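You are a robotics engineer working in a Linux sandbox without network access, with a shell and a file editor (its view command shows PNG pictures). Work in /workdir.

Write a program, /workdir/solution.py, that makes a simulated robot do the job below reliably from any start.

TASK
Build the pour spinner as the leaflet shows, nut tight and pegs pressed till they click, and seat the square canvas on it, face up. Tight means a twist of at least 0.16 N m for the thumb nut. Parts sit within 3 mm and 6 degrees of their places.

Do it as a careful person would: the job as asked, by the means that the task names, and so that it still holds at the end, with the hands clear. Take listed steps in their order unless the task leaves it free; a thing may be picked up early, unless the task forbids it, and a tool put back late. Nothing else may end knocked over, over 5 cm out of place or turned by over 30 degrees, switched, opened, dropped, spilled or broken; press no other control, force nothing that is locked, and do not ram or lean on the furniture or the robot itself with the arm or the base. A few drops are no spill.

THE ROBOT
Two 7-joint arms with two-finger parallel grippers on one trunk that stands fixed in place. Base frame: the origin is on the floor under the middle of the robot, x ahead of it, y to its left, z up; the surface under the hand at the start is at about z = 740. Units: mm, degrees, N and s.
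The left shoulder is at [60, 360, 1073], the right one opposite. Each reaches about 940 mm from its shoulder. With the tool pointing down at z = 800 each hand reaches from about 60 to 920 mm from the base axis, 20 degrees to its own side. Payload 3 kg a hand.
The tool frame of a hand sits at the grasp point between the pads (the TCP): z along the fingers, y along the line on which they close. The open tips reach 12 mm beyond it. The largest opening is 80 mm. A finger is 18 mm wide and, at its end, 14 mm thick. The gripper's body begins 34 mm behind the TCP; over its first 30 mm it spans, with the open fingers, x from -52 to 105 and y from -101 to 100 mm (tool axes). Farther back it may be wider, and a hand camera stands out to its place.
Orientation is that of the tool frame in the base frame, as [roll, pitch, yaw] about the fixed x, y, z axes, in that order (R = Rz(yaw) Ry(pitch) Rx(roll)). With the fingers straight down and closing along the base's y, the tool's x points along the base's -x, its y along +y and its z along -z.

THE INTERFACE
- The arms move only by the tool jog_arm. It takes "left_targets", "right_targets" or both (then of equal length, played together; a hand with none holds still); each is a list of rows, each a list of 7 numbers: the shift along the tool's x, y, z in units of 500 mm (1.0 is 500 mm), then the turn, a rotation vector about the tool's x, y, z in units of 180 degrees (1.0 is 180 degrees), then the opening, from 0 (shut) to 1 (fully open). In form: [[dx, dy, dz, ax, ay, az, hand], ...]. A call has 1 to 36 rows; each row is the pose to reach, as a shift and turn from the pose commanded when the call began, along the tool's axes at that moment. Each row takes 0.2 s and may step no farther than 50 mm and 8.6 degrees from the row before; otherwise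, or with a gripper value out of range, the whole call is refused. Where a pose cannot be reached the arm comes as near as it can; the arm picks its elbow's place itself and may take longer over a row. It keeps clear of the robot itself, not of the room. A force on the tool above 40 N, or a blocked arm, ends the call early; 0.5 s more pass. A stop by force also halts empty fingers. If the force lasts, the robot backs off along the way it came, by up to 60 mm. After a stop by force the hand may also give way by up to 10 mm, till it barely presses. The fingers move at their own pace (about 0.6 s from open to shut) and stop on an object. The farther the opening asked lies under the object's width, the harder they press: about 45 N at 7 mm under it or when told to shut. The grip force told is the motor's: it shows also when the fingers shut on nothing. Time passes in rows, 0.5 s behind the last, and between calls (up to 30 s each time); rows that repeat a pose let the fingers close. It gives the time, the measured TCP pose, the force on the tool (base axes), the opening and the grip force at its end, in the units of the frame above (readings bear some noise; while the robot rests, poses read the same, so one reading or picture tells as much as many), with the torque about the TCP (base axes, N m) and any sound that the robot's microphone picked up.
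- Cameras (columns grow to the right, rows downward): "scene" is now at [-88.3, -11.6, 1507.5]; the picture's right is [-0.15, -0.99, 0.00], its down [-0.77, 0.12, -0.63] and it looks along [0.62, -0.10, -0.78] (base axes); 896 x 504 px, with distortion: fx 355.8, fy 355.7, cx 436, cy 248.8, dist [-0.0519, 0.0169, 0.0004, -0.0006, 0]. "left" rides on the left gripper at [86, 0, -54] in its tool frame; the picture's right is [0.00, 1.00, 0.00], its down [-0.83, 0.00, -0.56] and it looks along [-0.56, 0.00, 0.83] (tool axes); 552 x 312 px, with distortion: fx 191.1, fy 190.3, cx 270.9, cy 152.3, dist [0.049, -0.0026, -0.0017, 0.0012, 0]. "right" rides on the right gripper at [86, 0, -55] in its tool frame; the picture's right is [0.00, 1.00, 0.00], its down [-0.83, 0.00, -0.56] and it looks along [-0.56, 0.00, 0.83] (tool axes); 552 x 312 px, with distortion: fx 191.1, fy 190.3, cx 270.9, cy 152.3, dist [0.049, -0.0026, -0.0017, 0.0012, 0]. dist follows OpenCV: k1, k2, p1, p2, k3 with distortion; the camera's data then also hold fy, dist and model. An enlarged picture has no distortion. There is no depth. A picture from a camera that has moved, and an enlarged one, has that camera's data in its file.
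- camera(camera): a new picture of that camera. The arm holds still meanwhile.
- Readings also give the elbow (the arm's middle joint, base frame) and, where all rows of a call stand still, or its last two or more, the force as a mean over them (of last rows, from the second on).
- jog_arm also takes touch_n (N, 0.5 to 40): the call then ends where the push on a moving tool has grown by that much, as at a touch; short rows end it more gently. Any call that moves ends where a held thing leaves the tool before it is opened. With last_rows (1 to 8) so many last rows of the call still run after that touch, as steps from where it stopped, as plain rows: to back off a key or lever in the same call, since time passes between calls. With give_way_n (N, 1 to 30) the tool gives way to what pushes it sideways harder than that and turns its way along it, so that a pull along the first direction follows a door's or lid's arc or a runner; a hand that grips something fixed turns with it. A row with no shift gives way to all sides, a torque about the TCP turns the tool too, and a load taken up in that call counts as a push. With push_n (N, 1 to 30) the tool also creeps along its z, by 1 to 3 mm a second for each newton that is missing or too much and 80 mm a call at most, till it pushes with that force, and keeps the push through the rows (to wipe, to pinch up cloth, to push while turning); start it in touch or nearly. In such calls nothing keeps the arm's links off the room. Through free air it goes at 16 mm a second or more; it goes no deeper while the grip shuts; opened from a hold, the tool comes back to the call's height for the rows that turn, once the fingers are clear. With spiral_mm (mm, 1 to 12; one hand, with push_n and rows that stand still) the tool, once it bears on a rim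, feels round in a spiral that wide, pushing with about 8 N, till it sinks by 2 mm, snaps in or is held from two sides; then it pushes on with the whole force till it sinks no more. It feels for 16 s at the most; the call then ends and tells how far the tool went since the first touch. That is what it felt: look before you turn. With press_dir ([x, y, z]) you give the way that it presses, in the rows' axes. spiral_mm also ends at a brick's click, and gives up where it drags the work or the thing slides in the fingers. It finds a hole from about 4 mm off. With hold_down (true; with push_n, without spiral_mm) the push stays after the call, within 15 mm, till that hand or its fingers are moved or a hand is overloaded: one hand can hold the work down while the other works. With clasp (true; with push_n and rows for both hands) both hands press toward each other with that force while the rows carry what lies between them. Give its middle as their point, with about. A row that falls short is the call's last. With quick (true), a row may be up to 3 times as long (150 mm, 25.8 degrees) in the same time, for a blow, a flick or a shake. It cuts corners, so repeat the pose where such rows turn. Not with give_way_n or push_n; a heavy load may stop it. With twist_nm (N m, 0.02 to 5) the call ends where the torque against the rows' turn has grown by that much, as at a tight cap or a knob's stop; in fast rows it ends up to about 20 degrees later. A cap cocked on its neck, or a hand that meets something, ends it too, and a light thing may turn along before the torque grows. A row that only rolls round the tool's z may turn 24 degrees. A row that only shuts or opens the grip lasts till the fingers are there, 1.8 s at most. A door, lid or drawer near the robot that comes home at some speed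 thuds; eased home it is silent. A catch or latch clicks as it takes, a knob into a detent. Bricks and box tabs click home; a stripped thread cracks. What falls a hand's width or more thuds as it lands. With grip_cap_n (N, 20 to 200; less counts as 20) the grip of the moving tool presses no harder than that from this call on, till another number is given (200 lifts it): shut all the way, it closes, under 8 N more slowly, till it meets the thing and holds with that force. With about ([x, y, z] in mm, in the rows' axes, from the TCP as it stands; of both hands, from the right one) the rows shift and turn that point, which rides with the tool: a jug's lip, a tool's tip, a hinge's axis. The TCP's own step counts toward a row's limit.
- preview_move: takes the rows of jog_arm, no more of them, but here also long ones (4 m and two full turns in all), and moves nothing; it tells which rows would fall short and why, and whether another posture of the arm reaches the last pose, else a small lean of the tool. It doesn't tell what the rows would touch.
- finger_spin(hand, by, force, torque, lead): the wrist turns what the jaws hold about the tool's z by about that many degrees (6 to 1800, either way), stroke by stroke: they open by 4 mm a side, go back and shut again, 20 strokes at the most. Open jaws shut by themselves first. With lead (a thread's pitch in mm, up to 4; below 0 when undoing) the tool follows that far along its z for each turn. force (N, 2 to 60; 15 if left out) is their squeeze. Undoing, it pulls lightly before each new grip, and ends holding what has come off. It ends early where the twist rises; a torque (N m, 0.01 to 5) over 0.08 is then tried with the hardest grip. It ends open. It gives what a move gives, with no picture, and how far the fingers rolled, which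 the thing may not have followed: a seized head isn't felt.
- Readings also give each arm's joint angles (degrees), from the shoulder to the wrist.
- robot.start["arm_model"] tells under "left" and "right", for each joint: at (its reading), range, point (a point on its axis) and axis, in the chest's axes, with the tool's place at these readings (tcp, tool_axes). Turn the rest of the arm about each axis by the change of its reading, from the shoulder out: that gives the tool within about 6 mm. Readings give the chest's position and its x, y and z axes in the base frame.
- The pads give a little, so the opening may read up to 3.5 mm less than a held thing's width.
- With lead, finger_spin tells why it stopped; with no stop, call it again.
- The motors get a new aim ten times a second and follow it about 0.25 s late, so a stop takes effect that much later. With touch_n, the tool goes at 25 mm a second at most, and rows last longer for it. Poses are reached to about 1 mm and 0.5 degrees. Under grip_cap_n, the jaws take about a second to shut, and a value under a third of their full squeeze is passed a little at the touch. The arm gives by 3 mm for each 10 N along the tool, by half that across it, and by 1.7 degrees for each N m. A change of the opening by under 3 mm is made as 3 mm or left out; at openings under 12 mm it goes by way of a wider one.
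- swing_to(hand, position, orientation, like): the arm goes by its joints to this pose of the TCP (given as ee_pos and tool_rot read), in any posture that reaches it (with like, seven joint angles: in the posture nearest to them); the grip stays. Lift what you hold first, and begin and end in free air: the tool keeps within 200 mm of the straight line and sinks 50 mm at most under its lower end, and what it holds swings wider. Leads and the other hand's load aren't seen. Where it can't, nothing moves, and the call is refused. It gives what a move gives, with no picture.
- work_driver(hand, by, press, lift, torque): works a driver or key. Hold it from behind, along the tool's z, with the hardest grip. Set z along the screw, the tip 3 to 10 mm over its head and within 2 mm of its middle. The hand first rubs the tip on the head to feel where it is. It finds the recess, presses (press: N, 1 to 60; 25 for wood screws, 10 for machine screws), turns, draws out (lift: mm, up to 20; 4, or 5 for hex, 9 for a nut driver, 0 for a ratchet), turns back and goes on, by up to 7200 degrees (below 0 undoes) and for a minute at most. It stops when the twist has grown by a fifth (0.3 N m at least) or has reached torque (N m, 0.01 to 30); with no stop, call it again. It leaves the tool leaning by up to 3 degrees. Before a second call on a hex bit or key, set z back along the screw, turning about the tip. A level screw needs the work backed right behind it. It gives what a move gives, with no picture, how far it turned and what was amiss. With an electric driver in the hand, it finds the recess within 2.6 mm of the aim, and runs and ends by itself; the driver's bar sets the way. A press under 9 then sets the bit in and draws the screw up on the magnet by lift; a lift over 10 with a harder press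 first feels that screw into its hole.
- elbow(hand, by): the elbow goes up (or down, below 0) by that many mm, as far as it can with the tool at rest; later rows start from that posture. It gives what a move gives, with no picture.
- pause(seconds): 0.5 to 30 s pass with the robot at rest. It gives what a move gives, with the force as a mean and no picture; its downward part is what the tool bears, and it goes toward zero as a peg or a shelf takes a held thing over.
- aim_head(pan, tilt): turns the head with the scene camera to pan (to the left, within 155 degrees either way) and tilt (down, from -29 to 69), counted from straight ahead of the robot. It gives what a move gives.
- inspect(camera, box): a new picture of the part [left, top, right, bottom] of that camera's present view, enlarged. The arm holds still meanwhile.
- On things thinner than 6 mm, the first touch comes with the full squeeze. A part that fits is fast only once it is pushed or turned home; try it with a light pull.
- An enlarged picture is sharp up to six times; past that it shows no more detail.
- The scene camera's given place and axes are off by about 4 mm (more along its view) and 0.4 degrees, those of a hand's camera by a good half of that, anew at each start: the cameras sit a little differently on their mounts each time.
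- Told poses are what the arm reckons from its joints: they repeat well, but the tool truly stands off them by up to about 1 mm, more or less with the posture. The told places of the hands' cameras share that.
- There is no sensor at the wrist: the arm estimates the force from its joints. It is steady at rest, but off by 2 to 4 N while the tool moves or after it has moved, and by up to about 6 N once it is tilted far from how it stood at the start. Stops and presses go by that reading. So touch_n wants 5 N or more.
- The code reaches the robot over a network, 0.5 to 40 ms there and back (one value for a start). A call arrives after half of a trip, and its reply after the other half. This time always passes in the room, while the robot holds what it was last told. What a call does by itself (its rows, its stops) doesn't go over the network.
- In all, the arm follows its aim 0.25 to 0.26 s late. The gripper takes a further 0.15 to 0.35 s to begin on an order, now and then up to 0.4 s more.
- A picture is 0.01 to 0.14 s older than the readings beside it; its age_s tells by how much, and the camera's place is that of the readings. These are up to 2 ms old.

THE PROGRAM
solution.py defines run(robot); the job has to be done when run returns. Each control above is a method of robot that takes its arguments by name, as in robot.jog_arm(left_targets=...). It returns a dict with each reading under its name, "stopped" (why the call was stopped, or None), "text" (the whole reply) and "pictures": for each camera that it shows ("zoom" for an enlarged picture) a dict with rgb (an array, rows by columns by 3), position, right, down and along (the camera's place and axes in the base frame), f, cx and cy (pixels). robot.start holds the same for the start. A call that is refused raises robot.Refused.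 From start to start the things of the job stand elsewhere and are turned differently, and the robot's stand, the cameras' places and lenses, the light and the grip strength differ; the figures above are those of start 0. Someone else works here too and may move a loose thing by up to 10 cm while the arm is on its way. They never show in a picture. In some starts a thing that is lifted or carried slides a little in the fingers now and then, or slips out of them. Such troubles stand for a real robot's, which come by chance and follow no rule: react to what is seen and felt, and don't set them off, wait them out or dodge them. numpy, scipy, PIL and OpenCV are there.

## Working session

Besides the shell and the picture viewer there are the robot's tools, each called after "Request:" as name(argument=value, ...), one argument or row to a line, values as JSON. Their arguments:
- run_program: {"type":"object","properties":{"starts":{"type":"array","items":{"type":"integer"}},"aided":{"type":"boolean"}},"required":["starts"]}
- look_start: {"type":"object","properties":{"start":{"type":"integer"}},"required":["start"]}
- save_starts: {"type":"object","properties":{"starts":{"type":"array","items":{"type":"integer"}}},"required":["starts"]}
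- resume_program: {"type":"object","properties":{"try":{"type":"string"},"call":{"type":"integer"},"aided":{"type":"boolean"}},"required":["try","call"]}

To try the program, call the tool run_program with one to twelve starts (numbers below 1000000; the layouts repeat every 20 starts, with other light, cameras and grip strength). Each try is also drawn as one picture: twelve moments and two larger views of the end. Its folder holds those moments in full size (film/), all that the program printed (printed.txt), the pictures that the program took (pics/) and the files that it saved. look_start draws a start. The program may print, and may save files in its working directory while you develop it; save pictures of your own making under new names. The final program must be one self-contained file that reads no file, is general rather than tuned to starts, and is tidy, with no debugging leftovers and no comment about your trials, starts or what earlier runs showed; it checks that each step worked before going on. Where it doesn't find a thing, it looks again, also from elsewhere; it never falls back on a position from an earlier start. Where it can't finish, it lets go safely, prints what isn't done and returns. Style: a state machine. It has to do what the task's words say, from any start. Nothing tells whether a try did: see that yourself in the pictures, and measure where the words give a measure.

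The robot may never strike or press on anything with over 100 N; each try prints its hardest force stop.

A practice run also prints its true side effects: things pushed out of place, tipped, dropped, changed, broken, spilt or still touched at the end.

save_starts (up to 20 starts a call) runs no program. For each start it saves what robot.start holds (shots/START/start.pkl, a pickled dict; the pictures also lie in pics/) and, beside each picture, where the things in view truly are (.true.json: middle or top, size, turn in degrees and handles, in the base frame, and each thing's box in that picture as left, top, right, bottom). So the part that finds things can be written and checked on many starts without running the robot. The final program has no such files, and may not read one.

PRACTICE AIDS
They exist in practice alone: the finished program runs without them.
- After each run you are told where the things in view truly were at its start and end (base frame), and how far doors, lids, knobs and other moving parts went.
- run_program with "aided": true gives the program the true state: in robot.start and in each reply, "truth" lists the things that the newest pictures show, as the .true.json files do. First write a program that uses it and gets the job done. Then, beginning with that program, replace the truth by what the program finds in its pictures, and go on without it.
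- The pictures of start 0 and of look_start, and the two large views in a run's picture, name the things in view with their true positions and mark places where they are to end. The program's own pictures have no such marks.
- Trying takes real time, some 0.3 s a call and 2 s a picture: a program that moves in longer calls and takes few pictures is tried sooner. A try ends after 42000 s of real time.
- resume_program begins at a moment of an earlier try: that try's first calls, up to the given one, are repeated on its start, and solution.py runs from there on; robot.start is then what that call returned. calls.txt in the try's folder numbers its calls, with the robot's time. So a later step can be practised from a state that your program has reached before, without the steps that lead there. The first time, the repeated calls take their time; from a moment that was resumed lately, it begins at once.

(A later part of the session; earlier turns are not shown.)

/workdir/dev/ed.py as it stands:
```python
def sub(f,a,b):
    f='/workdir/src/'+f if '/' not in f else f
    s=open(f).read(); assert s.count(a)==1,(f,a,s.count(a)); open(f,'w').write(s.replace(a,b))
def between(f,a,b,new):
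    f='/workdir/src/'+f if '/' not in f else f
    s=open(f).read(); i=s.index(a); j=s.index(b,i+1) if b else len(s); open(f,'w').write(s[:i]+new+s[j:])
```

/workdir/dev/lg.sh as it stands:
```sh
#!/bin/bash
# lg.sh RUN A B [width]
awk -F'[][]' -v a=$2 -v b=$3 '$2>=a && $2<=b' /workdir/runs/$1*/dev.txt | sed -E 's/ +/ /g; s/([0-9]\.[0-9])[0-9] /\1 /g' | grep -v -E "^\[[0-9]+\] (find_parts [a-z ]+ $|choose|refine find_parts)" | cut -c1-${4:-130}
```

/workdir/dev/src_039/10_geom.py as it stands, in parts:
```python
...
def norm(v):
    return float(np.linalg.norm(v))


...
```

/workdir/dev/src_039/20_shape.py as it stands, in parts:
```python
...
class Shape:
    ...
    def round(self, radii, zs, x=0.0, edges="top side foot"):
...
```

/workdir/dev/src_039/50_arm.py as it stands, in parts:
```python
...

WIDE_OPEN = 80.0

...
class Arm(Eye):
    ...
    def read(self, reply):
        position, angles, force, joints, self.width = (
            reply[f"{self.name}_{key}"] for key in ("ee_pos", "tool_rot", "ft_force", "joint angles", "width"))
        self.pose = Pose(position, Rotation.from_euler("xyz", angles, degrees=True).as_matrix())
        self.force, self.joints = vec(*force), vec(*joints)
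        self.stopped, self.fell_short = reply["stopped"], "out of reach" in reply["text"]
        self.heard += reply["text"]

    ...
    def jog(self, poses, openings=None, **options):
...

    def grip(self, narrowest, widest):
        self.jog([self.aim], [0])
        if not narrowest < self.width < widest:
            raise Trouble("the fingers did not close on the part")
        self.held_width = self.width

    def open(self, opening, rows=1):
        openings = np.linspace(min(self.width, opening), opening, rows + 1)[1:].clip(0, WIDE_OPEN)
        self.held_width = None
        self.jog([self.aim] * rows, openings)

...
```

```bash
cd /workdir && sed -n 553,561p runs/027_start126/trace.txt | cut -c1-420; sh dev/lg.sh 027_start126 540 566 200; cat dev/build.py; cat dev/hooks.py 2>/dev/null | head -120
```

```text
553 None inspect r {'camera': 'right', 'box': [159, 139, 374, 260]}       
554 1044.4 jog_arm r {'right_targets': 15} [466.7, 32.7, 809.4] [-180.0, 0.0, -44.9] [0.3, 0.2, -0.9] 35.6 0.1 [44.3, 27.9, -0.3, 123.5, 0.2, 28.6, -91.3] right joints allow a turn about the tool's z of: [250.0, -160.0]
555 1045.4 pause r {'seconds': 0.5} [466.9, 32.6, 809.3] [-180.0, 0.0, -44.9] [0.4, -0.1, -0.9] 35.6 0.1 [44.3, 27.9, -0.3, 123.5, 0.2, 28.6, -91.3] 
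556 None inspect r {'camera': 'right', 'box': [185, 116, 344, 206]}       
557 1047.2 jog_arm r {'right_targets': 3} [468.5, 34.8, 786.6] [-180.0, -0.1, -44.9] [1.4, 1.1, -0.3] 35.6 0.1 [44.1, 31.3, -0.1, 122.1, 0.0, 26.5, -91.1] right joints allow a turn about the tool's z of: [250.0, -160.0]
558 1049.3 jog_arm r {'right_targets': 8, 'touch_n': 8} [468.9, 35.3, 754.4] [-180.0, -0.1, -44.9] [0.7, -1.1, -0.7] 35.6 0.1 [43.9, 35.9, 0.2, 120.6, -0.4, 23.5, -90.8] right joints allow a turn about the tool's z of: [250.0, -160.0]
559 1050.3 jog_arm r {'right_targets': 1} [468.9, 35.3, 754.5] [-180.0, 0.0, -44.9] [0.6, -1.1, -0.7] 23.0 30.7 [43.9, 35.9, 0.2, 120.6, -0.4, 23.5, -90.8] right joints allow a turn about the tool's z of: [250.0, -160.0] | stops so far: 1, the hardest at 40 N | stopped in row 1 (right hand): the force on the tool passed its limit at 40 N (the readings are from after the stop); the commanded pose is now the measured o
560 1051.4 jog_arm r {'right_targets': 3} [468.8, 35.3, 809.4] [179.9, 0.0, -44.9] [1.4, -0.3, -2.7] 0.0 22.5 [43.2, 28.3, 0.8, 122.7, -0.8, 29.1, -90.5] right joints allow a turn about the tool's z of: [250.0, -160.0] | stops so far: 1, the hardest at 40 N
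561 1052.8 jog_arm r {'right_targets': 1} [468.9, 35.4, 809.4] [179.9, 0.0, -44.9] [1.5, -0.3, -2.3] 4.0 0.0 [43.2, 28.3, 0.8, 122.7, -0.8, 29.2, -90.5] right joints allow a turn about the tool's z of: [250.0, -160.0] | stops so far: 1, the hardest at 40 N
[544] refine identify peg s=0.2 at [ 509.4 -284.8 737.8] d=[ 1.1 1.9 -0.07] r=[ 1.3 -4.9 0. ]
[544] clumps []
[544] == examine peg 
[553] refine identify peg s=0.3 at [ 548.2 -356.8 737.7] d=[-1.5 -1.6 -0.16] r=[-3.5 0.5 -0.1]
[553] find_parts peg 0.9 [ 545. -356. 752.] t90
[553] refine identify peg s=0.9 at [ 546.6 -370.3 751.9] d=[ 0.6 0.6 -0.48] r=[-0.2 -0. -0.1]
[553] find_parts peg 0.7 [ 546. -365. 753.] t138
[553] refine identify peg s=0.4 at [ 543.6 -375.5 763.6] d=[-0.8 -0.4 0.31] r=[ 1. -5.4 -4.8]
[553] find_parts peg 0.7 [ 548. -365. 753.] t138
[553] refine identify peg s=0.4 at [ 550.6 -373.1 762.7] d=[-1.4 0.7 -0.61] r=[-0.5 -0.9 -0.5]
[553] clumps [[546.0, -364.0, 751.0]]
[553] refine_any fit peg s=0.9 [ 546.6 -370.2 751.93] rv[-64.5 -74.4 -70.7]
[553] refine_any fit peg s=0.9 [ 546.6 -370.2 751.93] rv[-64.5 -74.4 -70.7]
[553] == next_step peg 
[553] == approach peg [467.2 32.9 740.4 ] rv[0. 0. 0.]
[556] find_parts peg 0.9 [469. 35. 755.] t0
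[556] refine_any locate peg s=0.9 [468.8 35.1 740.36] rv[-0. -0. 0.]
[556] == grasp peg [468.8 35.1 740.36] rv[-0. -0. 0.]
[560] TROUBLE the part slipped out of the fingers
[560] == recover peg 
[564] == review peg 
"""build.py [final | RUN CALL [STATE]] [+extra.py]"""
import sys, glob, pickle, base64
args=[a for a in sys.argv[1:] if not a.startswith('+')]; extra=[a[1:] for a in sys.argv[1:] if a.startswith('+')]
src='\n\n\n'.join(open(f).read().strip('\n') for f in sorted(glob.glob('/workdir/src/*.py')))+'\n'
if args!=['final']:
    src+=open('/workdir/dev/hooks.py').read()+open('/workdir/dev/hooks2.py').read()
    if args:
        cks=[]
        with open(glob.glob(f'/workdir/runs/{args[0]}*/ck.pkl')[0],'rb') as f:
            while True:
                try: cks.append(pickle.load(f))
                except EOFError: break
        n,name,blob=[c for c in cks if c[0]==int(args[1]) and (len(args)<3 or c[1]==args[2])][0]
        src+=f'\n_RESUME = ({n}, {name!r}, {base64.b64encode(blob)!r})\n'; print('resume at',n,name,len(blob))
    for e in extra: src+=open(e).read()
compile(src,'solution.py','exec'); open('/workdir/solution.py','w').write(src)

# ---- dev hooks
import pickle, time, traceback
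np.set_printoptions(precision=2, suppress=True, linewidth=170)
_LOG = []
def log(*a):
    with open('dev.txt', 'a') as f: print(f'[{_N[0]}]', *a, file=f)
_N = [0]
def fmt(P): return 'None' if P is None else f'{P.p.round(2)} rv{turn_of(P.R).round(1)}'
class Proxy:
    def __init__(s, robot):
        s._r = robot; s.start = robot.start; s.Refused = robot.Refused
        s._f = open('calls.pkl', 'wb'); pickle.dump(('start', {}, dict(robot.start)), s._f)
    def __getattr__(s, name):
        def call(**kw):
            _N[0] += 1
            try: r = getattr(s._r, name)(**kw)
            except s.Refused as e:
                pickle.dump((name, kw, str(e)), s._f); log('REFUSED', name, e); raise
            pickle.dump((name, kw, dict(r)), s._f); s._f.flush()
            extra = [l for l in r['text'].split('\n') if not l.startswith(('left_', 'right_', 'chest', 'head pan', 't: '))]
            side = 'left' if 'left_targets' in kw or kw.get('hand') == 'left' else 'right'
            with open('trace.txt', 'a') as f:
                print(_N[0], r.get('t'), name, side[0], {k: (len(v) if 'targets' in k else v) for k, v in kw.items()}, *(r.get(side + '_' + k, '') for k in ('ee_pos', 'tool_rot', 'ft_force', 'width', 'finger_force', 'joint angles')), ' | '.join(extra)[:400] if name not in ('inspect', 'camera') else '', file=f)
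            return r
        return call
```

```bash
cd /workdir && cat src/65_work.py
```

```text
# ------------------------------------------------------------------ moving about and measuring

STEPS = ("ring", "hub", "blue arm", "orange arm", "nut", "peg", "peg", "peg", "peg", "canvas")
FASTENERS = ("nut", "peg")

# The hand's yaw for fitting each part, which lays the cross out as the leaflet shows it.
FITTING_YAWS = {"ring": 45, "hub": 45, "blue arm": -45, "orange arm": 45, "nut": 135}


def convincing(kind, fit):
    return fit.score > (0.7 if kind in ("hub", "canvas") else 0.75)


def overhead(point, yaw=0):
    """The hand's pose for a picture of something large from above."""
    return Pose(point + UP * 130 - 25 * heading(yaw), fingers_down(yaw) @ turn((0, 15, 0)))


class Worker:
    """The robot at its bench. The right arm fits the parts, the left one fetches what the right cannot take.

    Only one arm works at a time. Part is the thing being worked on, grip its pose in the
    tool frame and seat the pose in which it belongs.
    """

    def __init__(self, robot):
        self.robot = robot
        self.head, self.fitter, self.helper = Head(robot), Arm(robot, "right"), Arm(robot, "left")
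        self.arms, self.arm = (self.fitter, self.helper), self.fitter
        self.bench = self.part = self.grip = self.seat = None
        self.step = 0
        self.empty_places = []

    def travel(self, goal, opening=None):
        """Takes the working arm to a pose, over all that stands on the bench."""
        arm = self.arm
        arm.opening = arm.opening if opening is None else min(opening, WIDE_OPEN)
        body = hand_cloud(round(max(arm.width, arm.opening)))
        if arm.held_width:
            body = np.vstack([body, self.grip(self.part.shape.cloud)])
        terrain = self.bench.terrain(self.part if arm.held_width else None)
        path = arm.chain.sweep(arm.aim, goal, 22 if arm.held_width else 36)
        needed = vec(*(pose.p[2] + max(0.0, terrain.lift(pose(body), 22) + 14) for pose in path))
        needed = np.max([needed, np.append(needed[1:], 0), np.append(0, needed[:-1])], axis=0)
        heights = np.minimum(np.maximum.accumulate(needed), np.maximum.accumulate(needed[::-1])[::-1])
        arm.move(*map(Pose.at_height, path, heights), goal, step=28 if arm.held_width else 45)
        arm.settle()

    def park(self):
        self.travel(self.arm.parking)
        self.arm.straighten()

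    def use(self, arm):
        if arm is not self.arm:
            self.park()
            self.arm = arm

    def withdraw(self, height=HOVER):
        self.arm.move(self.arm.aim.raised(height), step=20)

    def ease_up(self, height, tuck=0):
        """Lifts a part that may be caught on something. Tells whether it came free."""
        out = self.arm.aim.backed(tuck)
        return self.arm.feel(out, out.raised(height), step=2.5, force=9) < 3

    def push(self, thing, stroke):
        entry = stroke.start.backed(stroke.tuck)
        self.use(stroke.arm)
        self.travel(entry.raised(30), 0)
        self.arm.feel(entry, stroke.start, stroke.end, step=4, force=8)
        thing.pose = thing.pose.shifted((self.arm.pose.p - stroke.start.p) * (0.9, 0.9, 0))
        self.ease_up(HOVER, stroke.tuck)

    def swing(self, degrees):
        """Leads the cross round with the hand."""
        axis, start = self.bench.base.pose.p, self.arm.aim
        angles = np.linspace(0, degrees, 2 + int(abs(degrees) / 1.5))
        self.arm.follow([start.turned(turn(UP * angle), axis) for angle in angles[1:]], 4)
        self.follow_swing(degrees)

    def follow_swing(self, degrees):
        self.bench.spin(degrees)
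        self.seat = self.seat.turned(turn(UP * degrees), self.bench.base.pose.p)

    def turn_cross(self, degrees):
        """Sets the fingers astride an arm of the cross and turns it."""
        self.use(self.fitter)
        arm, axis = self.arm, self.bench.base.pose.p
        easy = arm.chain.easy_yaw(axis) - degrees / 2
        yaw = easy + wrap(self.bench.cross[0].pose.yaw - easy, 180)
        astride = Pose(axis + UP * SEATS["nut"] - 55 * heading(yaw), fingers_down(yaw))
        self.travel(astride.raised(35), WIDTHS["blue arm"] + JAW_PLAY)
        if arm.feel(astride, step=4) > 3:
            raise Trouble("the fingers met something at the cross")
        arm.jog([arm.aim] * 4, WIDTHS["blue arm"] + np.linspace(JAW_PLAY, 2.5, 4))
        self.swing(degrees)
        arm.settle()
        self.withdraw()

    def drift(self):
        """How far the fitted parts have turned from where the leaflet shows them."""
        return next((wrap(thing.pose.yaw - FITTING_YAWS[kind], period)
                     for kind, period in (("blue arm", 180), ("hub", 90))
                     for thing in self.bench.fitted if thing.kind == kind), 0)

    def free_seats(self, kind):
        """Where a part of a kind can go, turned as the hand is to hold it."""
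        axis, drift = self.bench.base.pose.p + UP * SEATS[kind], self.drift()
        if kind == "canvas":
            return [level(axis, 90 + wrap(drift, 90))]
        if kind != "peg":
            return [level(axis, FITTING_YAWS[kind] + (kind != "nut") * drift)]
        studs = [level(axis + STUD_REACH * heading(yaw + drift), wrap(yaw + drift - 90, 180) + 90)
                 for yaw in (45, 135, 225, 315)]
        return [stud for stud in studs if all(norm(stud.p - thing.pose.p) > 20 for thing in self.bench.fitted)]

    def holding_at(self, height):
        """The hand's pose that holds the part square over its seat, with its underside at a height over the bench."""
        tool = self.seat.at_height(self.bench.z + height) @ self.grip.inv()
        spin = wrap(self.seat.yaw - hand_yaw(tool))
        if self.part.kind in ("hub", *ARMS):
            spin = 90 * round(spin / 90)
        return tool.turned(turn(UP * spin), self.seat.p)

    def height_held(self):
        return (self.arm.pose @ self.grip).p[2] - self.bench.z

    def lower_to(self, height):
        """Lowers the held part till its underside is at a height or it meets something."""
        self.arm.feel(self.arm.aim.raised(height - self.height_held()), step=2.5)
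        self.part.pose = self.arm.pose @ self.grip

    # -------------------------------------------------------------- looking

    def look_at(self, points, margin):
        """An enlarged picture by the working hand, which knows what the fitted parts hide."""
        view = self.arm.look_at(points, margin)
        view.cover.add(shape_of(self.bench.fitted), Pose(), edges=False)
        return view

    def viewpoints(self, point, radius):
        """Hand poses with a free sight of a place, from the sides that the arm can get to; low if need be."""
        arm, bench, terrain = self.arm, self.bench, self.bench.terrain()
        things = shape_of(bench.fixtures + bench.fitted + bench.loose)
        for yaw in arm.chain.easy_yaw(point) + np.linspace(-140, 140, 9):
            for away, height in ((0.7 * radius, 60 + radius), (50, 35), (100, 35)):
                pose = Pose(point + UP * height - away * heading(yaw), fingers_down(yaw))
                pose = pose.raised(max(0.0, terrain.lift(pose(hand_cloud(WIDE_OPEN)), 22) + 14))
                eye = (pose @ arm.mount).p
                hidden = things.hides((point + radius * unit(eye - point))[None], eye)[0]
                if not hidden and reach_cost(arm, arm.joints, pose, terrain)[1] is not None:
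                    yield pose
                    break

    def look_round(self, point, radius):
        """Up to five enlarged pictures of a place, by the nearer hand."""
        self.use(min(self.arms, key=lambda arm: norm(arm.chain.shoulder - point) + 40 * (arm is self.helper)))
        poses, views = list(self.viewpoints(point, radius)), []
        for pose in poses[::1 + len(poses) // 6]:
            self.travel(pose, WIDE_OPEN)
            views.append(self.look_at(point + radius * vec(*product((-0.7, 0.7), repeat=3)), 35))
            views[-1].cover.add(shape_of(self.bench.loose), Pose(), edges=False)
        return views

    def vantages(self, base):
        """High places from which the hands overlook the bench."""
        places = ((self.helper, -120, 330, 0), (self.helper, 40, 260, -60), (self.fitter, -60, -250, 0),
                  (self.fitter, -20, 0, 20))
        for arm, ahead, left, yaw in places:
            out = (base + (ahead, left, 0) - arm.chain.shoulder) * (1, 1, 0)
            place = arm.chain.shoulder + unit(out) * min(norm(out), 680)
            yield arm, Pose(place, fingers_down(yaw) @ turn((0, 20, 0))).at_height(base[2] + 320)

    def overlook(self, base):
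        """From parking: wide pictures by both hands. The fitter stays over the base."""
        views = []
        for arm, pose in self.vantages(base):
            if arm is not self.arm:
                self.arm.move(self.arm.parking)
                self.arm = arm
            arm.opening = WIDE_OPEN / 2
            arm.move(pose)
            arm.settle()
            if not arm.calibrated:
                arm.calibrate()
            views.append(arm.look_wide())
        return views

    def work_area(self):
        corners = product((AREA_START[0], AREA_END[0]), (-430, AREA_END[1]), [0])
        return self.head.look_at(self.bench.base.pose(list(corners)), 0)

    def worth_a_look(self, place):
        return all(norm((place - empty)[:2]) > 15 for empty in self.empty_places)

    def missing(self):
        return [kind for kind, count in Counter(STEPS[self.step:]).items() if len(self.bench.stock(kind)) < count]

    def take_stock(self, views):
        """Lists the parts on the bare bench anew; later pictures make up for what the first does not show."""
        def wanted(place):
            return (place[0] < farthest and self.worth_a_look(place)
                    and not lookalikes.hides(place[None], view.pose.p)[0])

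        bench, farthest = self.bench, self.bench.base.pose.p[0] + AREA_END[0]
        bench.loose = bench.stock("canvas")
        for view, kind in product(views, Counter(STEPS[self.step:-1])):
            lookalikes = bench.lookalikes(kind)
            for fit in find_parts(view, kind, bench.z, wanted) if kind in self.missing() else []:
                part = Thing(kind, fit.pose)
                if kind in self.missing() and bench.vacant((part.corners + part.middle) / 2).mean() > 0.9:
                    bench.loose.append(part)

    def locate(self, part, view):
        """The exact pose of a part that should lie on the bare bench under the hand, or None."""
        seen = find_parts(view, part.kind, self.bench.z, lambda place: norm(place - part.middle) < 25)
        guesses = [fit.pose for fit in seen] + around(part.pose, 6)
        fit = refine_any(part.shape, guesses, [view], ON_SUPPORT, reach=4)
        return fit.pose if fit.score > max(0.66, 1.5 - colour_share([view], part.kind, fit.pose)) else None

    def identify(self, clue, views):
        """The best fit of a suspected part, however it lies, in pictures from all round it."""
        bench, kind, shape, place, reach = self.bench, clue.kind, clue.shape, clue.middle, clue.shape.radius + 45
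        fits = [refine(shape, clue.pose, views, ANYWHERE)]
        fits += [refine(shape, Pose(seat.p, R), views, ON_PIN)
                 for seat in self.free_seats(kind) if norm(seat.p - place) < reach for R in resting_turns(kind)[0]]
        fits += [refine(shape, fit.pose, views, ANYWHERE) for view in views for fit in find_parts(
            view, kind, bench.z, lambda spot: norm(spot - place) < 45 and bench.vacant(spot[None])[0])]
        for shade in shades(kind)[-2:]:
            bulk = Bulk(views, kind, shade, bench.lookalikes(kind), vec(*place[:2] - reach, bench.z - 3), place + reach,
                        2 + shape.radius / 50)
            fits += map(bulk.fit, bulk.clumps(bench.vacant)[:2])
        return best_fit(fit for fit in fits if colour_share(views, kind, fit.pose) > 0.5)

    def measure_base(self):
        base, views = self.bench.base, []
        pose = base.pose
        for yaw in (0, 90):
            self.travel(Pose(pose.p + UP * 130, fingers_down(yaw)))
            views.append(self.look_at(pose(base.shape.corners), 10))
            pose = refine(base.shape, pose, views, ROUND_ON_SUPPORT, reach=6).pose
            views.append(self.look_at(pose([UP * 60, UP * SPINDLE_TOP]), 12))
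        fit = refine(base.shape, pose, views, UNTURNED)
        if fit.score < 0.5:
            raise Trouble("the base does not show clearly")
        return fit.pose.p

    def measure_cross(self, views):
        """Follows the fitted parts round, as far as they have turned on the spindle.

        Their edges tell the turn but for quarter turns, which their colours decide.
        """
        fitted, axis = self.bench.fitted, self.bench.base.pose
        rotor = shape_of(fitted, axis)

        def likeness(yaw):
            return sum(np.sum(2 * colour_hits(view, thing.kind, thing.pose.turned(turn(UP * yaw), axis.p)) - 1)
                       for view, thing in product(views, fitted) if thing.kind not in GREY_KINDS) - abs(wrap(yaw)) / 6

        guesses = [level(axis.p, yaw) for yaw in sorted(range(-44, 45, 4), key=abs)]
        fit = refine_any(rotor, guesses, views, ON_PIN, enough=0.6, reach=4)
        yaw = max((fit.pose.yaw + quarter for quarter in (0, 90, -90, 180)), key=likeness)
        fit = refine_any(rotor, around(level(axis.p, yaw), 3), views, (3, 3, 0.1, 0.3, 0.3, 10))
        if fit.score < 0.45:
            raise Trouble("the spinner does not show clearly")
        self.bench.spin(fit.pose.yaw)
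        middle = fit.pose(UP * SEATS["peg"])
        if norm((middle - axis.p)[:2]) > 1.8:
            self.bench.move_base(middle)

    def look_at_cross(self):
        view = self.arm.look_at(shape_of(self.bench.fitted).corners, 25)
        if self.arm.held_width:
            view.cover.add(self.part.shape, self.arm.pose @ self.grip, edges=False)
        self.measure_cross([view])

    def measure_spinner(self):
        """With an empty hand: sees whether the base has been shifted, and how the cross is turned."""
        self.use(self.fitter)
        bench, base = self.bench, self.bench.base
        self.travel(overhead(base.pose.p + UP * 50), WIDE_OPEN)
        guesses = around(base.pose, 8) + [find_flat(self.arm.look_wide(), "base", bench.z).pose]
        fit = refine_any(base.shape, guesses, [self.arm.look_at(base.corners, 40)], ROUND_ON_SUPPORT, reach=6)
        shifted = norm(fit.pose.p - base.pose.p) > 2.5
        if shifted:
            bench.move_base(fit.pose.p)
        if len(bench.fitted) > 1:
            self.look_at_cross()
        if shifted:
            bench.move_base(self.measure_base())

    def calibrate_head(self):
        axis = self.bench.base.pose
        rotor = shape_of(self.bench.fitted, axis)
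        view = self.head.look_at(axis(rotor.corners), 15)
        fit = refine_any(rotor, around(axis, 2.5), [view], (20, 20, 5, 0.01, 0.01, 20), reach=2)
        if fit.score > 0.35:
            self.head.agree(fit.pose, axis)

    def measure_grip(self, view):
        """Sees how the part sits in the fingers now, for it may have slid. Tells whether it shows clearly."""
        tool, shape = self.arm.pose, self.part.shape
        fit = refine(shape, tool @ self.grip, [view], (5, 0.5, 0.05, 0.05, 0.05, 0.3), tool.R)
        if fit.score < 0.85:
            guesses = [tool @ Pose((along, 0, down), turn((0, pitch, 0))) @ self.grip
                       for along, down, pitch in product((-6, 0, 6), (0, 2.5, 5), (-12, 0, 12))]
            slid = refine_any(shape, guesses, [view], (9, 0.5, 9, 0.3, 15, 0.3), axes=tool.R)
            fit = slid if slid.score > fit.score + 0.08 else fit
        self.grip = tool.inv() @ fit.pose
        view.cover.add(shape, fit.pose, edges=False)
        return convincing(self.part.kind, fit)

    def measure_pin(self, view):
        """Moves the seat onto the spindle or stud as it shows beside the held part. Tells whether it does."""
        carriers = self.bench.cross if self.part.kind == "peg" else [self.bench.base]
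        carrier = min(carriers, key=lambda thing: abs(thing.pose.inv()(self.seat.p)[1]))
        view.cover.add(shape_of(thing for thing in self.bench.fitted if thing is not carrier), Pose(), edges=False)
        fit = refine_any(carrier.shape, around(carrier.pose, 2.5), [view], (2, 2, 0.02, 0.02, 0.02, 1.5), reach=2)
        if fit.score > 0.6:
            self.seat = Pose(fit.pose(carrier.pose.inv()(self.seat.p) * (1, 0, 1)), self.seat.R)
        return fit.score > 0.6

    def measure_canvas(self, canvas):
        self.use(self.fitter)
        views = []
        for yaw in (0, 80):
            self.travel(overhead(canvas.middle, yaw), WIDE_OPEN)
            views.append(self.arm.look_at(canvas.corners, 20))
        fit = refine_any(canvas.shape, around(canvas.pose, 10), views, ANYWHERE, enough=0.93, reach=8)
        if not convincing("canvas", fit):
            raise Trouble("the canvas is not where it was")
        canvas.pose = fit.pose if fit.pose.tilt > 1 else level(fit.pose.p, fit.pose.yaw)
```

```bash
cd /workdir && cat > solution.py <<'EOF'
import numpy as np
def run(robot):
    def show(tag, r):
        print(tag, r['right_ee_pos'], r['right_ft_force'], r['right_width'], r['right_finger_force'], (r['stopped'] or '')[:90])
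    show('start', robot.start)
    show('shut', robot.jog_arm(right_targets=[[0]*7]))
    for k in range(14):
        r = robot.jog_arm(right_targets=[[0]*6+[34.8/80]])
        r = robot.jog_arm(right_targets=[[0,0,(0.2 if k < 7 else -0.3)/500,0,0,0,34.8/80]]*2)
        show(f'shut{k}', robot.jog_arm(right_targets=[[0]*7]))
EOF
```

```text
(no output)
```

Request:
resume_program(
  try="039_start215",
  call=314,
)

```text
start 215: the program ran to its end; ended at 715 s after 43 calls; force stops 1, the hardest at 82 N; side effects: ps peg0 is still touched; picture: runs/040_start215/film.png
truly, at the start (base frame, mm): thrust ring middle [406.0, 90.0, 746.0], turned -30.0 degrees; slotted hub middle [378.0, -213.0, 754.0], turned 142.0 degrees; blue spinner arm middle [625.0, 86.0, 753.0], turned -1.0 degrees; orange spinner arm middle [642.0, 209.0, 753.0], turned -8.0 degrees; square canvas middle [642.0, -299.0, 783.0], turned -98.0 degrees; thumb nut middle [462.0, -279.0, 747.0], turned 165.0 degrees; canvas peg middle [452.0, -8.0, 752.0], turned 18.0 degrees; canvas peg middle [551.0, 140.0, 752.0], turned -16.0 degrees; canvas peg middle [539.0, -163.0, 752.0], turned 129.0 degrees; canvas peg middle [485.0, -132.0, 752.0], turned 129.0 degrees; long whisk middle [635.0, 283.0, 841.0], turned -90.0 degrees; battery cap middle [510.0, 285.0, 752.0], turned -90.0 degrees; green mixing beaker middle [510.0, 370.0, 779.0], turned -90.0 degrees; whisk holder middle [635.0, 330.0, 814.0], turned -90.0 degrees; red-tipped battery middle [635.0, 335.0, 771.0], turned -90.0 degrees; red-tipped battery middle [635.0, 380.0, 771.0], turned -90.0 degrees
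truly, at the end (base frame, mm): thrust ring middle [609.0, -40.0, 770.0], turned 8.0 degrees; blue spinner arm middle [609.0, -40.0, 805.0], turned -44.0 degrees; orange spinner arm middle [609.0, -41.0, 805.0], turned 45.0 degrees; square canvas middle [642.0, -299.0, 783.0], turned -98.0 degrees; canvas peg middle [332.0, 110.0, 755.0], turned 32.0 degrees; canvas peg middle [671.0, 22.0, 823.0], turned -112.0 degrees; canvas peg middle [428.0, 88.0, 752.0], turned -1.0 degrees; canvas peg middle [385.0, -211.0, 752.0], turned -111.0 degrees; battery cap middle [510.0, 285.0, 752.0], turned -90.0 degrees; green mixing beaker middle [510.0, 370.0, 779.0], turned -90.0 degrees; spinner base middle [610.0, -40.0, 780.0], turned -90.0 degrees; long whisk middle [635.0, 283.0, 841.0], turned -90.0 degrees; whisk holder middle [635.0, 330.0, 814.0], turned -90.0 degrees; red-tipped battery middle [635.0, 335.0, 771.0], turned -90.0 degrees; mixer stand base middle [595.0, 524.0, 764.0], turned -90.0 degrees; mixer arm middle [485.0, 684.0, 750.0], turned -90.0 degrees
start [332.2, 110.8, 754.2] [0.6, 0.2, 0.4] 34.8 0.1 
shut [331.9, 110.6, 754.6] [0.7, 0.0, 0.1] 23.2 29.8 stopped in row 1 (right hand): the force on the tool passed its limit at 82 N (the reading
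shut0 [331.9, 110.6, 754.7] [0.7, 0.0, 0.0] 23.2 30.2 
shut1 [331.9, 110.6, 754.7] [0.8, 0.0, 0.2] 23.2 30.2 
shut2 [331.9, 110.6, 754.1] [1.2, -0.2, -0.2] 23.6 30.1 
shut3 [331.9, 110.6, 754.1] [1.2, -0.1, -0.1] 23.6 30.7 
shut4 [331.9, 110.6, 754.1] [1.1, -0.2, -0.2] 23.6 29.8 
shut5 [332.1, 110.6, 753.3] [1.2, -0.3, 0.1] 23.6 29.6 
shut6 [332.1, 110.6, 753.3] [1.2, -0.3, 0.0] 23.6 29.6 
shut7 [332.1, 110.6, 753.3] [1.3, -0.3, 0.0] 23.6 30.0 
shut8 [332.1, 110.6, 753.3] [1.4, -0.4, 0.0] 23.6 30.0 
shut9 [332.0, 110.4, 754.7] [1.3, -0.4, 0.2] 23.6 29.9 
shut10 [331.9, 110.4, 754.6] [1.4, -0.4, 0.1] 23.6 30.3 
shut11 [331.9, 110.4, 754.6] [1.3, -0.4, 0.1] 23.6 30.5 
shut12 [331.9, 110.3, 755.2] [1.3, -0.3, 0.4] 23.2 30.0 
shut13 [331.9, 110.2, 755.2] [1.3, -0.3, 0.0] 23.2 30.0
```

```bash
cd /workdir && cat > dev/x1.py <<'EOF'
import numpy as np
def run(robot):
    def show(tag, r):
        print(tag, r['right_ee_pos'], r['right_ft_force'], r['right_moment'], r['right_width'], r['right_finger_force'], (r['stopped'] or '')[50:90])
    W = 34.8/80
    BODY
EOF
cat > dev/x1.sh <<'EOF'
python3 - "$1" <<'PY'
import sys
s=open('/workdir/dev/x1.py').read().replace('BODY', sys.argv[1].replace('\n','\n    '))
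open('/workdir/solution.py','w').write(s)
PY
EOF
sh dev/x1.sh "for w in (31.5, 28, 25, 21, 0):
    show(w, robot.jog_arm(right_targets=[[0]*6+[w/80]]))"; cat solution.py
```

```text
import numpy as np
def run(robot):
    def show(tag, r):
        print(tag, r['right_ee_pos'], r['right_ft_force'], r['right_moment'], r['right_width'], r['right_finger_force'], (r['stopped'] or '')[50:90])
    W = 34.8/80
    for w in (31.5, 28, 25, 21, 0):
        show(w, robot.jog_arm(right_targets=[[0]*6+[w/80]]))
```

Request:
resume_program(
  try="039_start215",
  call=314,
)

```text
start 215: the program ran to its end; ended at 678 s after 5 calls; force stops 0; side effects: ps peg0 is still touched; picture: runs/041_start215/film.png
truly, at the start (base frame, mm): thrust ring middle [406.0, 90.0, 746.0], turned -30.0 degrees; slotted hub middle [378.0, -213.0, 754.0], turned 142.0 degrees; blue spinner arm middle [625.0, 86.0, 753.0], turned -1.0 degrees; orange spinner arm middle [642.0, 209.0, 753.0], turned -8.0 degrees; square canvas middle [642.0, -299.0, 783.0], turned -98.0 degrees; thumb nut middle [462.0, -279.0, 747.0], turned 165.0 degrees; canvas peg middle [452.0, -8.0, 752.0], turned 18.0 degrees; canvas peg middle [551.0, 140.0, 752.0], turned -16.0 degrees; canvas peg middle [539.0, -163.0, 752.0], turned 129.0 degrees; canvas peg middle [485.0, -132.0, 752.0], turned 129.0 degrees; long whisk middle [635.0, 283.0, 841.0], turned -90.0 degrees; battery cap middle [510.0, 285.0, 752.0], turned -90.0 degrees; green mixing beaker middle [510.0, 370.0, 779.0], turned -90.0 degrees; whisk holder middle [635.0, 330.0, 814.0], turned -90.0 degrees; red-tipped battery middle [635.0, 335.0, 771.0], turned -90.0 degrees; red-tipped battery middle [635.0, 380.0, 771.0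], turned -90.0 degrees
truly, at the end (base frame, mm): thrust ring middle [609.0, -40.0, 770.0], turned 8.0 degrees; slotted hub middle [609.0, -41.0, 790.0], turned 135.0 degrees; blue spinner arm middle [609.0, -40.0, 805.0], turned -44.0 degrees; orange spinner arm middle [609.0, -41.0, 805.0], turned 45.0 degrees; square canvas middle [642.0, -299.0, 783.0], turned -98.0 degrees; thumb nut middle [610.0, -40.0, 817.0], turned -73.0 degrees; canvas peg middle [333.0, 111.0, 755.0], turned 32.0 degrees; canvas peg middle [671.0, 22.0, 823.0], turned -112.0 degrees; canvas peg middle [428.0, 88.0, 752.0], turned -1.0 degrees; canvas peg middle [385.0, -211.0, 752.0], turned -111.0 degrees; battery cap middle [510.0, 285.0, 752.0], turned -90.0 degrees; green mixing beaker middle [510.0, 370.0, 779.0], turned -90.0 degrees; spinner base middle [610.0, -40.0, 780.0], turned -90.0 degrees; long whisk middle [635.0, 283.0, 841.0], turned -90.0 degrees; whisk holder middle [635.0, 330.0, 814.0], turned -90.0 degrees; red-tipped battery middle [635.0, 335.0, 771.0], turned -90.0 degrees
31.5 [332.2, 110.7, 754.2] [0.5, 0.2, 0.4] [0.03, 0.2, 0.06] 31.8 0.0 
28 [332.2, 110.7, 754.2] [0.5, 0.1, 0.4] [0.03, 0.2, 0.06] 27.8 0.1 
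25 [332.1, 110.7, 754.2] [0.6, 0.3, 0.4] [0.02, 0.21, 0.06] 24.8 0.0 
21 [332.1, 110.7, 754.2] [0.7, 0.2, 0.5] [0.02, 0.21, 0.06] 23.8 17.5 
0 [332.1, 110.7, 754.2] [0.7, 0.2, 0.6] [0.03, 0.22, 0.06] 23.6 29.9
```

```bash
cd /workdir && cat > dev/gs.py <<'EOF'
import glob,re,numpy as np
rows=[]
for f in sorted(glob.glob('/workdir/runs/*/trace.txt')):
    prev={}
    for l in open(f):
        m=re.match(r"(\d+) (\S+) (\w+) ([rl]) (\{.*?\}) \[(.*?)\] \[(.*?)\] \[(.*?)\] (\S+) (\S+)",l)
        if not m: continue
        p,rot,F=[np.array(eval(m[i])) for i in (6,7,8)]; w=float(m[9]); side=m[4]
        if side in prev and m[3]=='jog_arm' and m[5].endswith("targets': 1}"):
            pp,pw=prev[side]
            if 33<pw<37 and 22<w<24.5 and p[2]<762 and abs(rot[1])<3:
                rows.append((pp[2],p[2]-pp[2],w,np.linalg.norm((p-pp)[:2]),'limit' in l,side=='r',f.split('/')[-2],m[1]))
        prev[side]=(p,w)
A=np.array([r[:6] for r in rows],float); print(len(A))
for z in np.arange(752.5,757,0.25):
    s=A[(A[:,0]>=z)&(A[:,0]<z+.25)]
    if len(s): print(f'{z:.2f} n={len(s):4d} widths', dict(zip(*[x.tolist() for x in np.unique(s[:,2],return_counts=True)])), 'dz>=.15:',int((np.abs(s[:,1])>=.15).sum()),'dxy>.25',int((s[:,3]>.25).sum()),'stops',int(s[:,4].sum()))
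for r in rows:
    if abs(r[1])>=.15 or r[3]>.3: print(np.round(r[:4],2),r[4:])
EOF
python3 dev/gs.py | cut -c1-250 | head -70; sed -n 1,66p src/58_plan.py
```

```text
1141
752.50 n=   4 widths {23.5: 3, 23.6: 1} dz>=.15: 1 dxy>.25 0 stops 0
752.75 n=   2 widths {23.8: 1, 23.9: 1} dz>=.15: 0 dxy>.25 1 stops 0
753.00 n=   5 widths {23.5: 2, 23.8: 1, 23.9: 2} dz>=.15: 3 dxy>.25 2 stops 0
753.25 n=  16 widths {22.7: 1, 23.4: 1, 23.5: 5, 23.6: 4, 23.8: 5} dz>=.15: 3 dxy>.25 1 stops 0
753.50 n=  42 widths {23.1: 2, 23.4: 3, 23.5: 9, 23.6: 7, 23.8: 10, 23.9: 2, 24.0: 6, 24.1: 3} dz>=.15: 6 dxy>.25 2 stops 0
753.75 n=  63 widths {22.7: 1, 23.2: 1, 23.3: 1, 23.4: 3, 23.5: 6, 23.6: 12, 23.7: 5, 23.8: 19, 23.9: 4, 24.0: 7, 24.1: 4} dz>=.15: 8 dxy>.25 3 stops 0
754.00 n= 172 widths {22.6: 2, 22.8: 1, 22.9: 1, 23.0: 2, 23.1: 3, 23.2: 2, 23.4: 7, 23.5: 21, 23.6: 20, 23.7: 26, 23.8: 37, 23.9: 23, 24.0: 14, 24.1: 12, 24.2: 1} dz>=.15: 18 dxy>.25 13 stops 1
754.25 n= 150 widths {22.6: 1, 22.7: 1, 22.8: 1, 23.0: 3, 23.1: 6, 23.2: 6, 23.4: 9, 23.5: 15, 23.6: 15, 23.7: 26, 23.8: 30, 23.9: 17, 24.0: 15, 24.1: 5} dz>=.15: 15 dxy>.25 8 stops 1
754.50 n= 229 widths {22.6: 1, 22.7: 4, 22.8: 8, 22.9: 12, 23.0: 5, 23.1: 6, 23.2: 20, 23.3: 5, 23.4: 10, 23.5: 34, 23.6: 30, 23.7: 30, 23.8: 34, 23.9: 16, 24.0: 7, 24.1: 6, 24.2: 1} dz>=.15: 21 dxy>.25 21 stops 0
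754.75 n= 136 widths {22.6: 6, 22.7: 3, 22.8: 16, 22.9: 9, 23.0: 12, 23.1: 9, 23.2: 12, 23.3: 4, 23.4: 8, 23.5: 11, 23.6: 14, 23.7: 13, 23.8: 11, 23.9: 5, 24.0: 1, 24.1: 2} dz>=.15: 15 dxy>.25 4 stops 0
755.00 n= 150 widths {22.6: 3, 22.7: 10, 22.8: 20, 22.9: 20, 23.0: 8, 23.1: 12, 23.2: 20, 23.3: 7, 23.4: 7, 23.5: 10, 23.6: 7, 23.7: 7, 23.8: 10, 23.9: 4, 24.0: 1, 24.1: 4} dz>=.15: 19 dxy>.25 8 stops 0
755.25 n=  55 widths {22.4: 1, 22.5: 1, 22.6: 4, 22.7: 3, 22.8: 7, 22.9: 3, 23.0: 6, 23.1: 7, 23.2: 3, 23.3: 1, 23.4: 2, 23.5: 5, 23.6: 4, 23.7: 2, 23.8: 4, 24.1: 2} dz>=.15: 6 dxy>.25 2 stops 0
755.50 n=  58 widths {22.6: 6, 22.7: 9, 22.8: 12, 22.9: 9, 23.0: 1, 23.1: 2, 23.2: 2, 23.3: 2, 23.4: 1, 23.5: 4, 23.6: 4, 23.7: 2, 23.8: 3, 24.1: 1} dz>=.15: 6 dxy>.25 4 stops 0
755.75 n=  22 widths {22.5: 2, 22.6: 3, 22.7: 3, 22.8: 2, 22.9: 2, 23.1: 1, 23.2: 1, 23.4: 2, 23.5: 1, 23.7: 2, 23.8: 3} dz>=.15: 3 dxy>.25 2 stops 0
756.00 n=  11 widths {22.4: 1, 22.6: 3, 22.7: 2, 22.8: 4, 23.7: 1} dz>=.15: 2 dxy>.25 2 stops 0
756.25 n=   6 widths {22.6: 2, 22.7: 1, 22.8: 3} dz>=.15: 1 dxy>.25 0 stops 0
756.50 n=   3 widths {22.7: 2, 22.8: 1} dz>=.15: 1 dxy>.25 2 stops 0
[ 7.547e+02 -1.000e-01  2.340e+01  7.800e-01] (False, True, '012_start0', '146')
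[7.544e+02 1.000e-01 2.350e+01 1.040e+00] (False, True, '012_start4', '97')
[7.543e+02 2.000e-01 2.350e+01 1.000e-01] (False, True, '012_start4', '115')
[7.547e+02 3.000e-01 2.350e+01 1.000e-01] (False, True, '012_start4', '181')
[ 7.549e+02 -2.000e-01  2.380e+01  1.000e-01] (False, True, '016_start4', '224')
[7.547e+02 0.000e+00 2.410e+01 3.200e-01] (False, True, '016_start4', '311')
[ 7.555e+02 -4.000e-01  2.260e+01  0.000e+00] (False, True, '017_start0', '224')
[7.55e+02 2.00e-01 2.32e+01 2.20e-01] (False, True, '017_start1', '230')
[7.551e+02 1.000e-01 2.290e+01 4.500e-01] (False, True, '017_start2', '181')
[ 7.555e+02 -1.000e-01  2.370e+01  3.000e-01] (False, True, '017_start3', '85')
[7.546e+02 2.000e-01 2.370e+01 4.000e-01] (False, True, '017_start3', '117')
[ 7.545e+02 -2.000e-01  2.360e+01  9.200e-01] (False, True, '017_start5', '96')
[7.546e+02 5.000e-01 2.280e+01 1.280e+00] (False, True, '017_start5', '156')
[7.549e+02 1.000e-01 2.290e+01 5.100e-01] (False, True, '017_start6', '171')
[ 7.553e+02 -1.000e-01  2.310e+01  4.100e-01] (False, True, '017_start6', '212')
[ 7.55e+02 -2.00e-01  2.39e+01  1.00e-01] (False, True, '017_start6', '333')
[7.539e+02 2.000e-01 2.390e+01 1.400e-01] (False, True, '017_start8', '199')
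[ 7.537e+02 -5.000e-01  2.380e+01  5.000e-01] (False, True, '019_start20', '224')
[ 7.543e+02 -1.300e+00  2.350e+01  5.000e-01] (False, True, '019_start20', '328')
[7.537e+02 3.000e-01 2.350e+01 2.000e-01] (False, True, '019_start20', '358')
[7.537e+02 2.000e-01 2.380e+01 0.000e+00] (False, True, '019_start21', '96')
[7.54e+02 3.00e-01 2.38e+01 2.80e-01] (False, True, '019_start21', '185')
[7.541e+02 2.000e-01 2.380e+01 3.000e-01] (False, True, '019_start21', '283')
[7.54e+02 0.00e+00 2.36e+01 4.10e-01] (False, True, '019_start22', '88')
[ 7.556e+02 -7.000e-01  2.410e+01  3.000e-01] (False, True, '019_start23', '320')
[ 7.544e+02 -5.000e-01  2.350e+01  1.400e-01] (False, True, '019_start24', '121')
[ 7.556e+02 -9.000e-01  2.280e+01  1.400e-01] (False, True, '019_start24', '432')
[7.535e+02 2.000e-01 2.380e+01 0.000e+00] (False, True, '019_start25', '94')
[ 7.539e+02 -3.000e-01  2.380e+01  1.000e-01] (False, True, '019_start25', '198')
[7.588e+02 9.000e-01 2.300e+01 6.000e-01] (False, True, '019_start25', '213')
[ 7.552e+02 -4.000e-01  2.280e+01  0.000e+00] (False, True, '019_start25', '352')
[7.526e+02 2.000e-01 2.350e+01 0.000e+00] (False, True, '019_start26', '97')
[7.528e+02 1.000e-01 2.380e+01 5.100e-01] (False, True, '019_start26', '231')
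[ 7.532e+02 -1.000e-01  2.350e+01  8.100e-01] (False, True, '019_start26', '363')
[7.547e+02 0.000e+00 2.360e+01 3.600e-01] (False, True, '019_start27', '94')
[7.546e+02 2.000e-01 2.350e+01 1.000e-01] (False, True, '019_start28', '420')
[7.544e+02 1.100e+00 2.320e+01 3.200e-01] (False, True, '019_start28', '509')
[7.596e+02 9.000e-01 2.340e+01 1.400e-01] (False, True, '019_start41', '105')
[7.538e+02 1.000e-01 2.410e+01 3.200e-01] (False, True, '020_start20', '509')
[7.541e+02 2.000e-01 2.360e+01 1.040e+00] (False, True, '021_start22', '107')
[ 7.546e+02 -3.000e-01  2.390e+01  2.200e-01] (False, True, '021_start22', '184')
[7.546e+02 1.000e-01 2.390e+01 4.100e-01] (False, True, '021_start22', '314')
[7.548e+02 2.000e-01 2.320e+01 1.000e-01] (False, True, '021_start28', '322')
[7.551e+02 2.000e-01 2.280e+01 1.000e-01] (False, False, '021_start28', '355')
[7.539e+02 3.000e-01 2.380e+01 1.000e-01] (False, True, '021_start43', '97')
[7.53e+02 1.00e+00 2.39e+01 1.00e-01] (False, True, '021_start43', '191')
[7.538e+02 8.000e-01 2.370e+01 3.200e-01] (False, True, '021_start44', '97')
[7.542e+02 3.000e-01 2.390e+01 7.100e-01] (False, True, '021_start44', '224')
[ 7.548e+02 -2.000e-01  2.370e+01  1.000e-01] (False, True, '021_start45', '96')
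[7.542e+02 2.000e-01 2.410e+01 1.000e-01] (False, True, '021_start45', '308')
[7.547e+02 2.000e-01 2.350e+01 0.000e+00] (False, True, '021_start46', '120')
[7.551e+02 0.000e+00 2.320e+01 4.200e-01] (False, True, '021_start46', '195')

# ------------------------------------------------------------------ choosing grasps

# Ways to take a part and to push it. Release is where to set it down again, or None if it can be fitted as held.
# Tuck is the last bit of the way in, which goes along the fingers, so that they get under what overhangs.
Plan = namedtuple("Plan", "cost arm grasp tuck width release")
Stroke = namedtuple("Stroke", "cost arm start tuck end")

HOVER, PAD_MIDDLE, FINGERTIP, JAW_PLAY, SHALLOW_GRASP = 55.0, 3.0, 12.0, 11.0, 5.5
CAMERA_DOWN, CAMERA_UP = -32, 47
PITCHES = [(0, pitch, 0) for pitch in (0, -12, 12, -24, 24, CAMERA_DOWN, 38, CAMERA_UP)]
ROLLS = [(roll, 0, 0) for roll in (-14, 14, -24, 24)]
GRIP_HEIGHTS = {"ring": 6.0, "nut": 7.0, "hub": 12.0, "peg": 11.0, "blue arm": 8.0, "orange arm": 8.0, "stud": 6.0}
TUCKS, HEADROOM = (0, 30), REST_TOP - 3
SELF_RIGHTING, ARM_ROLL = 21.0, 58.0
DETOUR_COST, HELPER_COST, STUD_COST = 10.0, 3.0, 9.0

# What it costs to hold an arm so many mm from its middle, and how far out it may be held to be fitted.
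ARM_HOLD_COSTS, FITTING_HOLD = {40: 0, 52: 1, 66: 3, -40: 3, -60: 5, 80: 3, -80: 3, 94: 4, -94: 4}, 70.0


def handles(part):
    """What a part can be taken by, with a cost. An arm in a narrow lane leaves room only round its studs."""
    yield 0, part
    if part.kind in ARMS and part.pose.tilt < 10:
        for x in (-STUD_REACH, STUD_REACH):
            yield STUD_COST, Thing("stud", part.pose @ Pose((x, 0, ARM_TOP)))


def holds(part):
    """Where the pads can close on a part: a cost, the point and the hand's yaw."""
    pose, point = part.pose, part.pose(UP * GRIP_HEIGHTS[part.kind])
    if part.kind in ARMS:
        return [(cost, point + side * offset * pose.R[:, 0], bearing(side * pose.R[:, 0]))
                for side in (1, -1) for offset, cost in ARM_HOLD_COSTS.items()]
    if 45 < pose.tilt < 155:
        yaw = bearing(pose.R[:, 2])
        ways = ((0, point, yaw), (0, point, yaw + 180), (4, part.middle, yaw + 90), (4, part.middle, yaw + 270))
        slants = ((0, 0), (-22, 0), (22, 0), (0, -6), (0, 6)) if part.stray else ((0, 0),)
        return [(cost + abs(skew) / 8 + abs(aside) / 2, place + aside * heading(yaw), yaw + skew)
                for (cost, place, yaw), (skew, aside) in product(ways, slants)]
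    return [(0, point, pose.yaw + spin) for spin in range(0, 360, 90 if part.kind == "hub" else 15)]


def fit_to_mount(part, grasp):
    return part.pose.tilt < 4 and grasp.tilt > 179 and norm(grasp.p - part.middle) < FITTING_HOLD


def righting(part, grip):
    """The lean of the hand that stands a held part up, or lays an upturned one on its side, or None.

    It comes with the angle that is left for the part to fall through.
    """
    def tilts(leans):
        return np.degrees(np.arccos(-Rotation.from_rotvec(leans, degrees=True).apply(grip.R[:, 2])[:, 2].clip(-1, 1)))

    if part.kind in ARMS and part.pose.tilt > 60:
        leans = [(-ARM_ROLL, 0, 0), (ARM_ROLL, 0, 0)]
        return min(zip(tilts(leans), leans))
    leans = [(0, pitch, 0) for pitch in range(CAMERA_DOWN, CAMERA_UP + 1)]
    for goal in (0, 90) if part.pose.tilt > 120 else (0,):
        off, lean = min(zip(np.abs(tilts(leans) - goal), leans))
        if off < SELF_RIGHTING:
            return off, lean
    return None
```

```bash
cd /workdir && python3 - <<'EOF'
exec(open('dev/ed.py').read())
sub('50_arm.py','''    def grip(self, narrowest, widest):
        self.jog([self.aim], [0])
''','''    def grip(self, narrowest, widest):
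        """Closes in short steps, so that the pads meet the part gently, and then shuts."""
        openings = [*np.arange(self.width, max(narrowest, FINE_STEPS_FROM), -JAW_STEP)[1:], 0]
        self.jog([self.aim] * len(openings), openings)
''')
sub('50_arm.py','WIDE_OPEN = 80.0','WIDE_OPEN, JAW_STEP, FINE_STEPS_FROM = 80.0, 3.2, 12.0')
EOF
sh dev/x1.sh "show('steps', robot.jog_arm(right_targets=[[0]*6+[float(w)/80] for w in [*np.arange(34.8,19,-3.2)[1:],0]]))
print(robot.pause(seconds=0.5)['t'] - robot.start['t'])"
```

```text
(no output)
```

Request:
resume_program(
  try="039_start215",
  call=314,
)

```text
start 215: the program ran to its end; ended at 675 s after 2 calls; force stops 0; side effects: ps peg0 is still touched; picture: runs/042_start215/film.png
truly, at the start (base frame, mm): thrust ring middle [406.0, 90.0, 746.0], turned -30.0 degrees; slotted hub middle [378.0, -213.0, 754.0], turned 142.0 degrees; blue spinner arm middle [625.0, 86.0, 753.0], turned -1.0 degrees; orange spinner arm middle [642.0, 209.0, 753.0], turned -8.0 degrees; square canvas middle [642.0, -299.0, 783.0], turned -98.0 degrees; thumb nut middle [462.0, -279.0, 747.0], turned 165.0 degrees; canvas peg middle [452.0, -8.0, 752.0], turned 18.0 degrees; canvas peg middle [551.0, 140.0, 752.0], turned -16.0 degrees; canvas peg middle [539.0, -163.0, 752.0], turned 129.0 degrees; canvas peg middle [485.0, -132.0, 752.0], turned 129.0 degrees; long whisk middle [635.0, 283.0, 841.0], turned -90.0 degrees; battery cap middle [510.0, 285.0, 752.0], turned -90.0 degrees; green mixing beaker middle [510.0, 370.0, 779.0], turned -90.0 degrees; whisk holder middle [635.0, 330.0, 814.0], turned -90.0 degrees; red-tipped battery middle [635.0, 335.0, 771.0], turned -90.0 degrees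; red-tipped battery middle [635.0, 380.0, 771.0], turned -90.0 degrees
truly, at the end (base frame, mm): thrust ring middle [609.0, -40.0, 770.0], turned 8.0 degrees; slotted hub middle [609.0, -41.0, 790.0], turned 135.0 degrees; blue spinner arm middle [609.0, -40.0, 805.0], turned -44.0 degrees; orange spinner arm middle [609.0, -41.0, 805.0], turned 45.0 degrees; square canvas middle [642.0, -299.0, 783.0], turned -98.0 degrees; thumb nut middle [610.0, -40.0, 817.0], turned -73.0 degrees; canvas peg middle [333.0, 111.0, 755.0], turned 32.0 degrees; canvas peg middle [671.0, 22.0, 823.0], turned -112.0 degrees; canvas peg middle [428.0, 88.0, 752.0], turned -1.0 degrees; canvas peg middle [385.0, -211.0, 752.0], turned -111.0 degrees; battery cap middle [510.0, 285.0, 752.0], turned -90.0 degrees; green mixing beaker middle [510.0, 370.0, 779.0], turned -90.0 degrees; spinner base middle [610.0, -40.0, 780.0], turned -90.0 degrees; long whisk middle [635.0, 283.0, 841.0], turned -90.0 degrees; whisk holder middle [635.0, 330.0, 814.0], turned -90.0 degrees; red-tipped battery middle [635.0, 335.0, 771.0], turned -90.0 degrees
steps [332.2, 110.7, 754.3] [0.6, 0.2, 0.4] [0.02, 0.21, 0.06] 23.6 30.1 
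2.8999999999999773
```

```bash
cd /workdir && rm -rf runs/040_* runs/041_* runs/042_* ; cp -r src dev/src_043 && python3 dev/build.py final && python3 dev/lint.py; python3 dev/build.py && df -h /workdir | tail -1
```

```text
2405 lines
/dev/vda        252G  5.1G   77G   7% /
```

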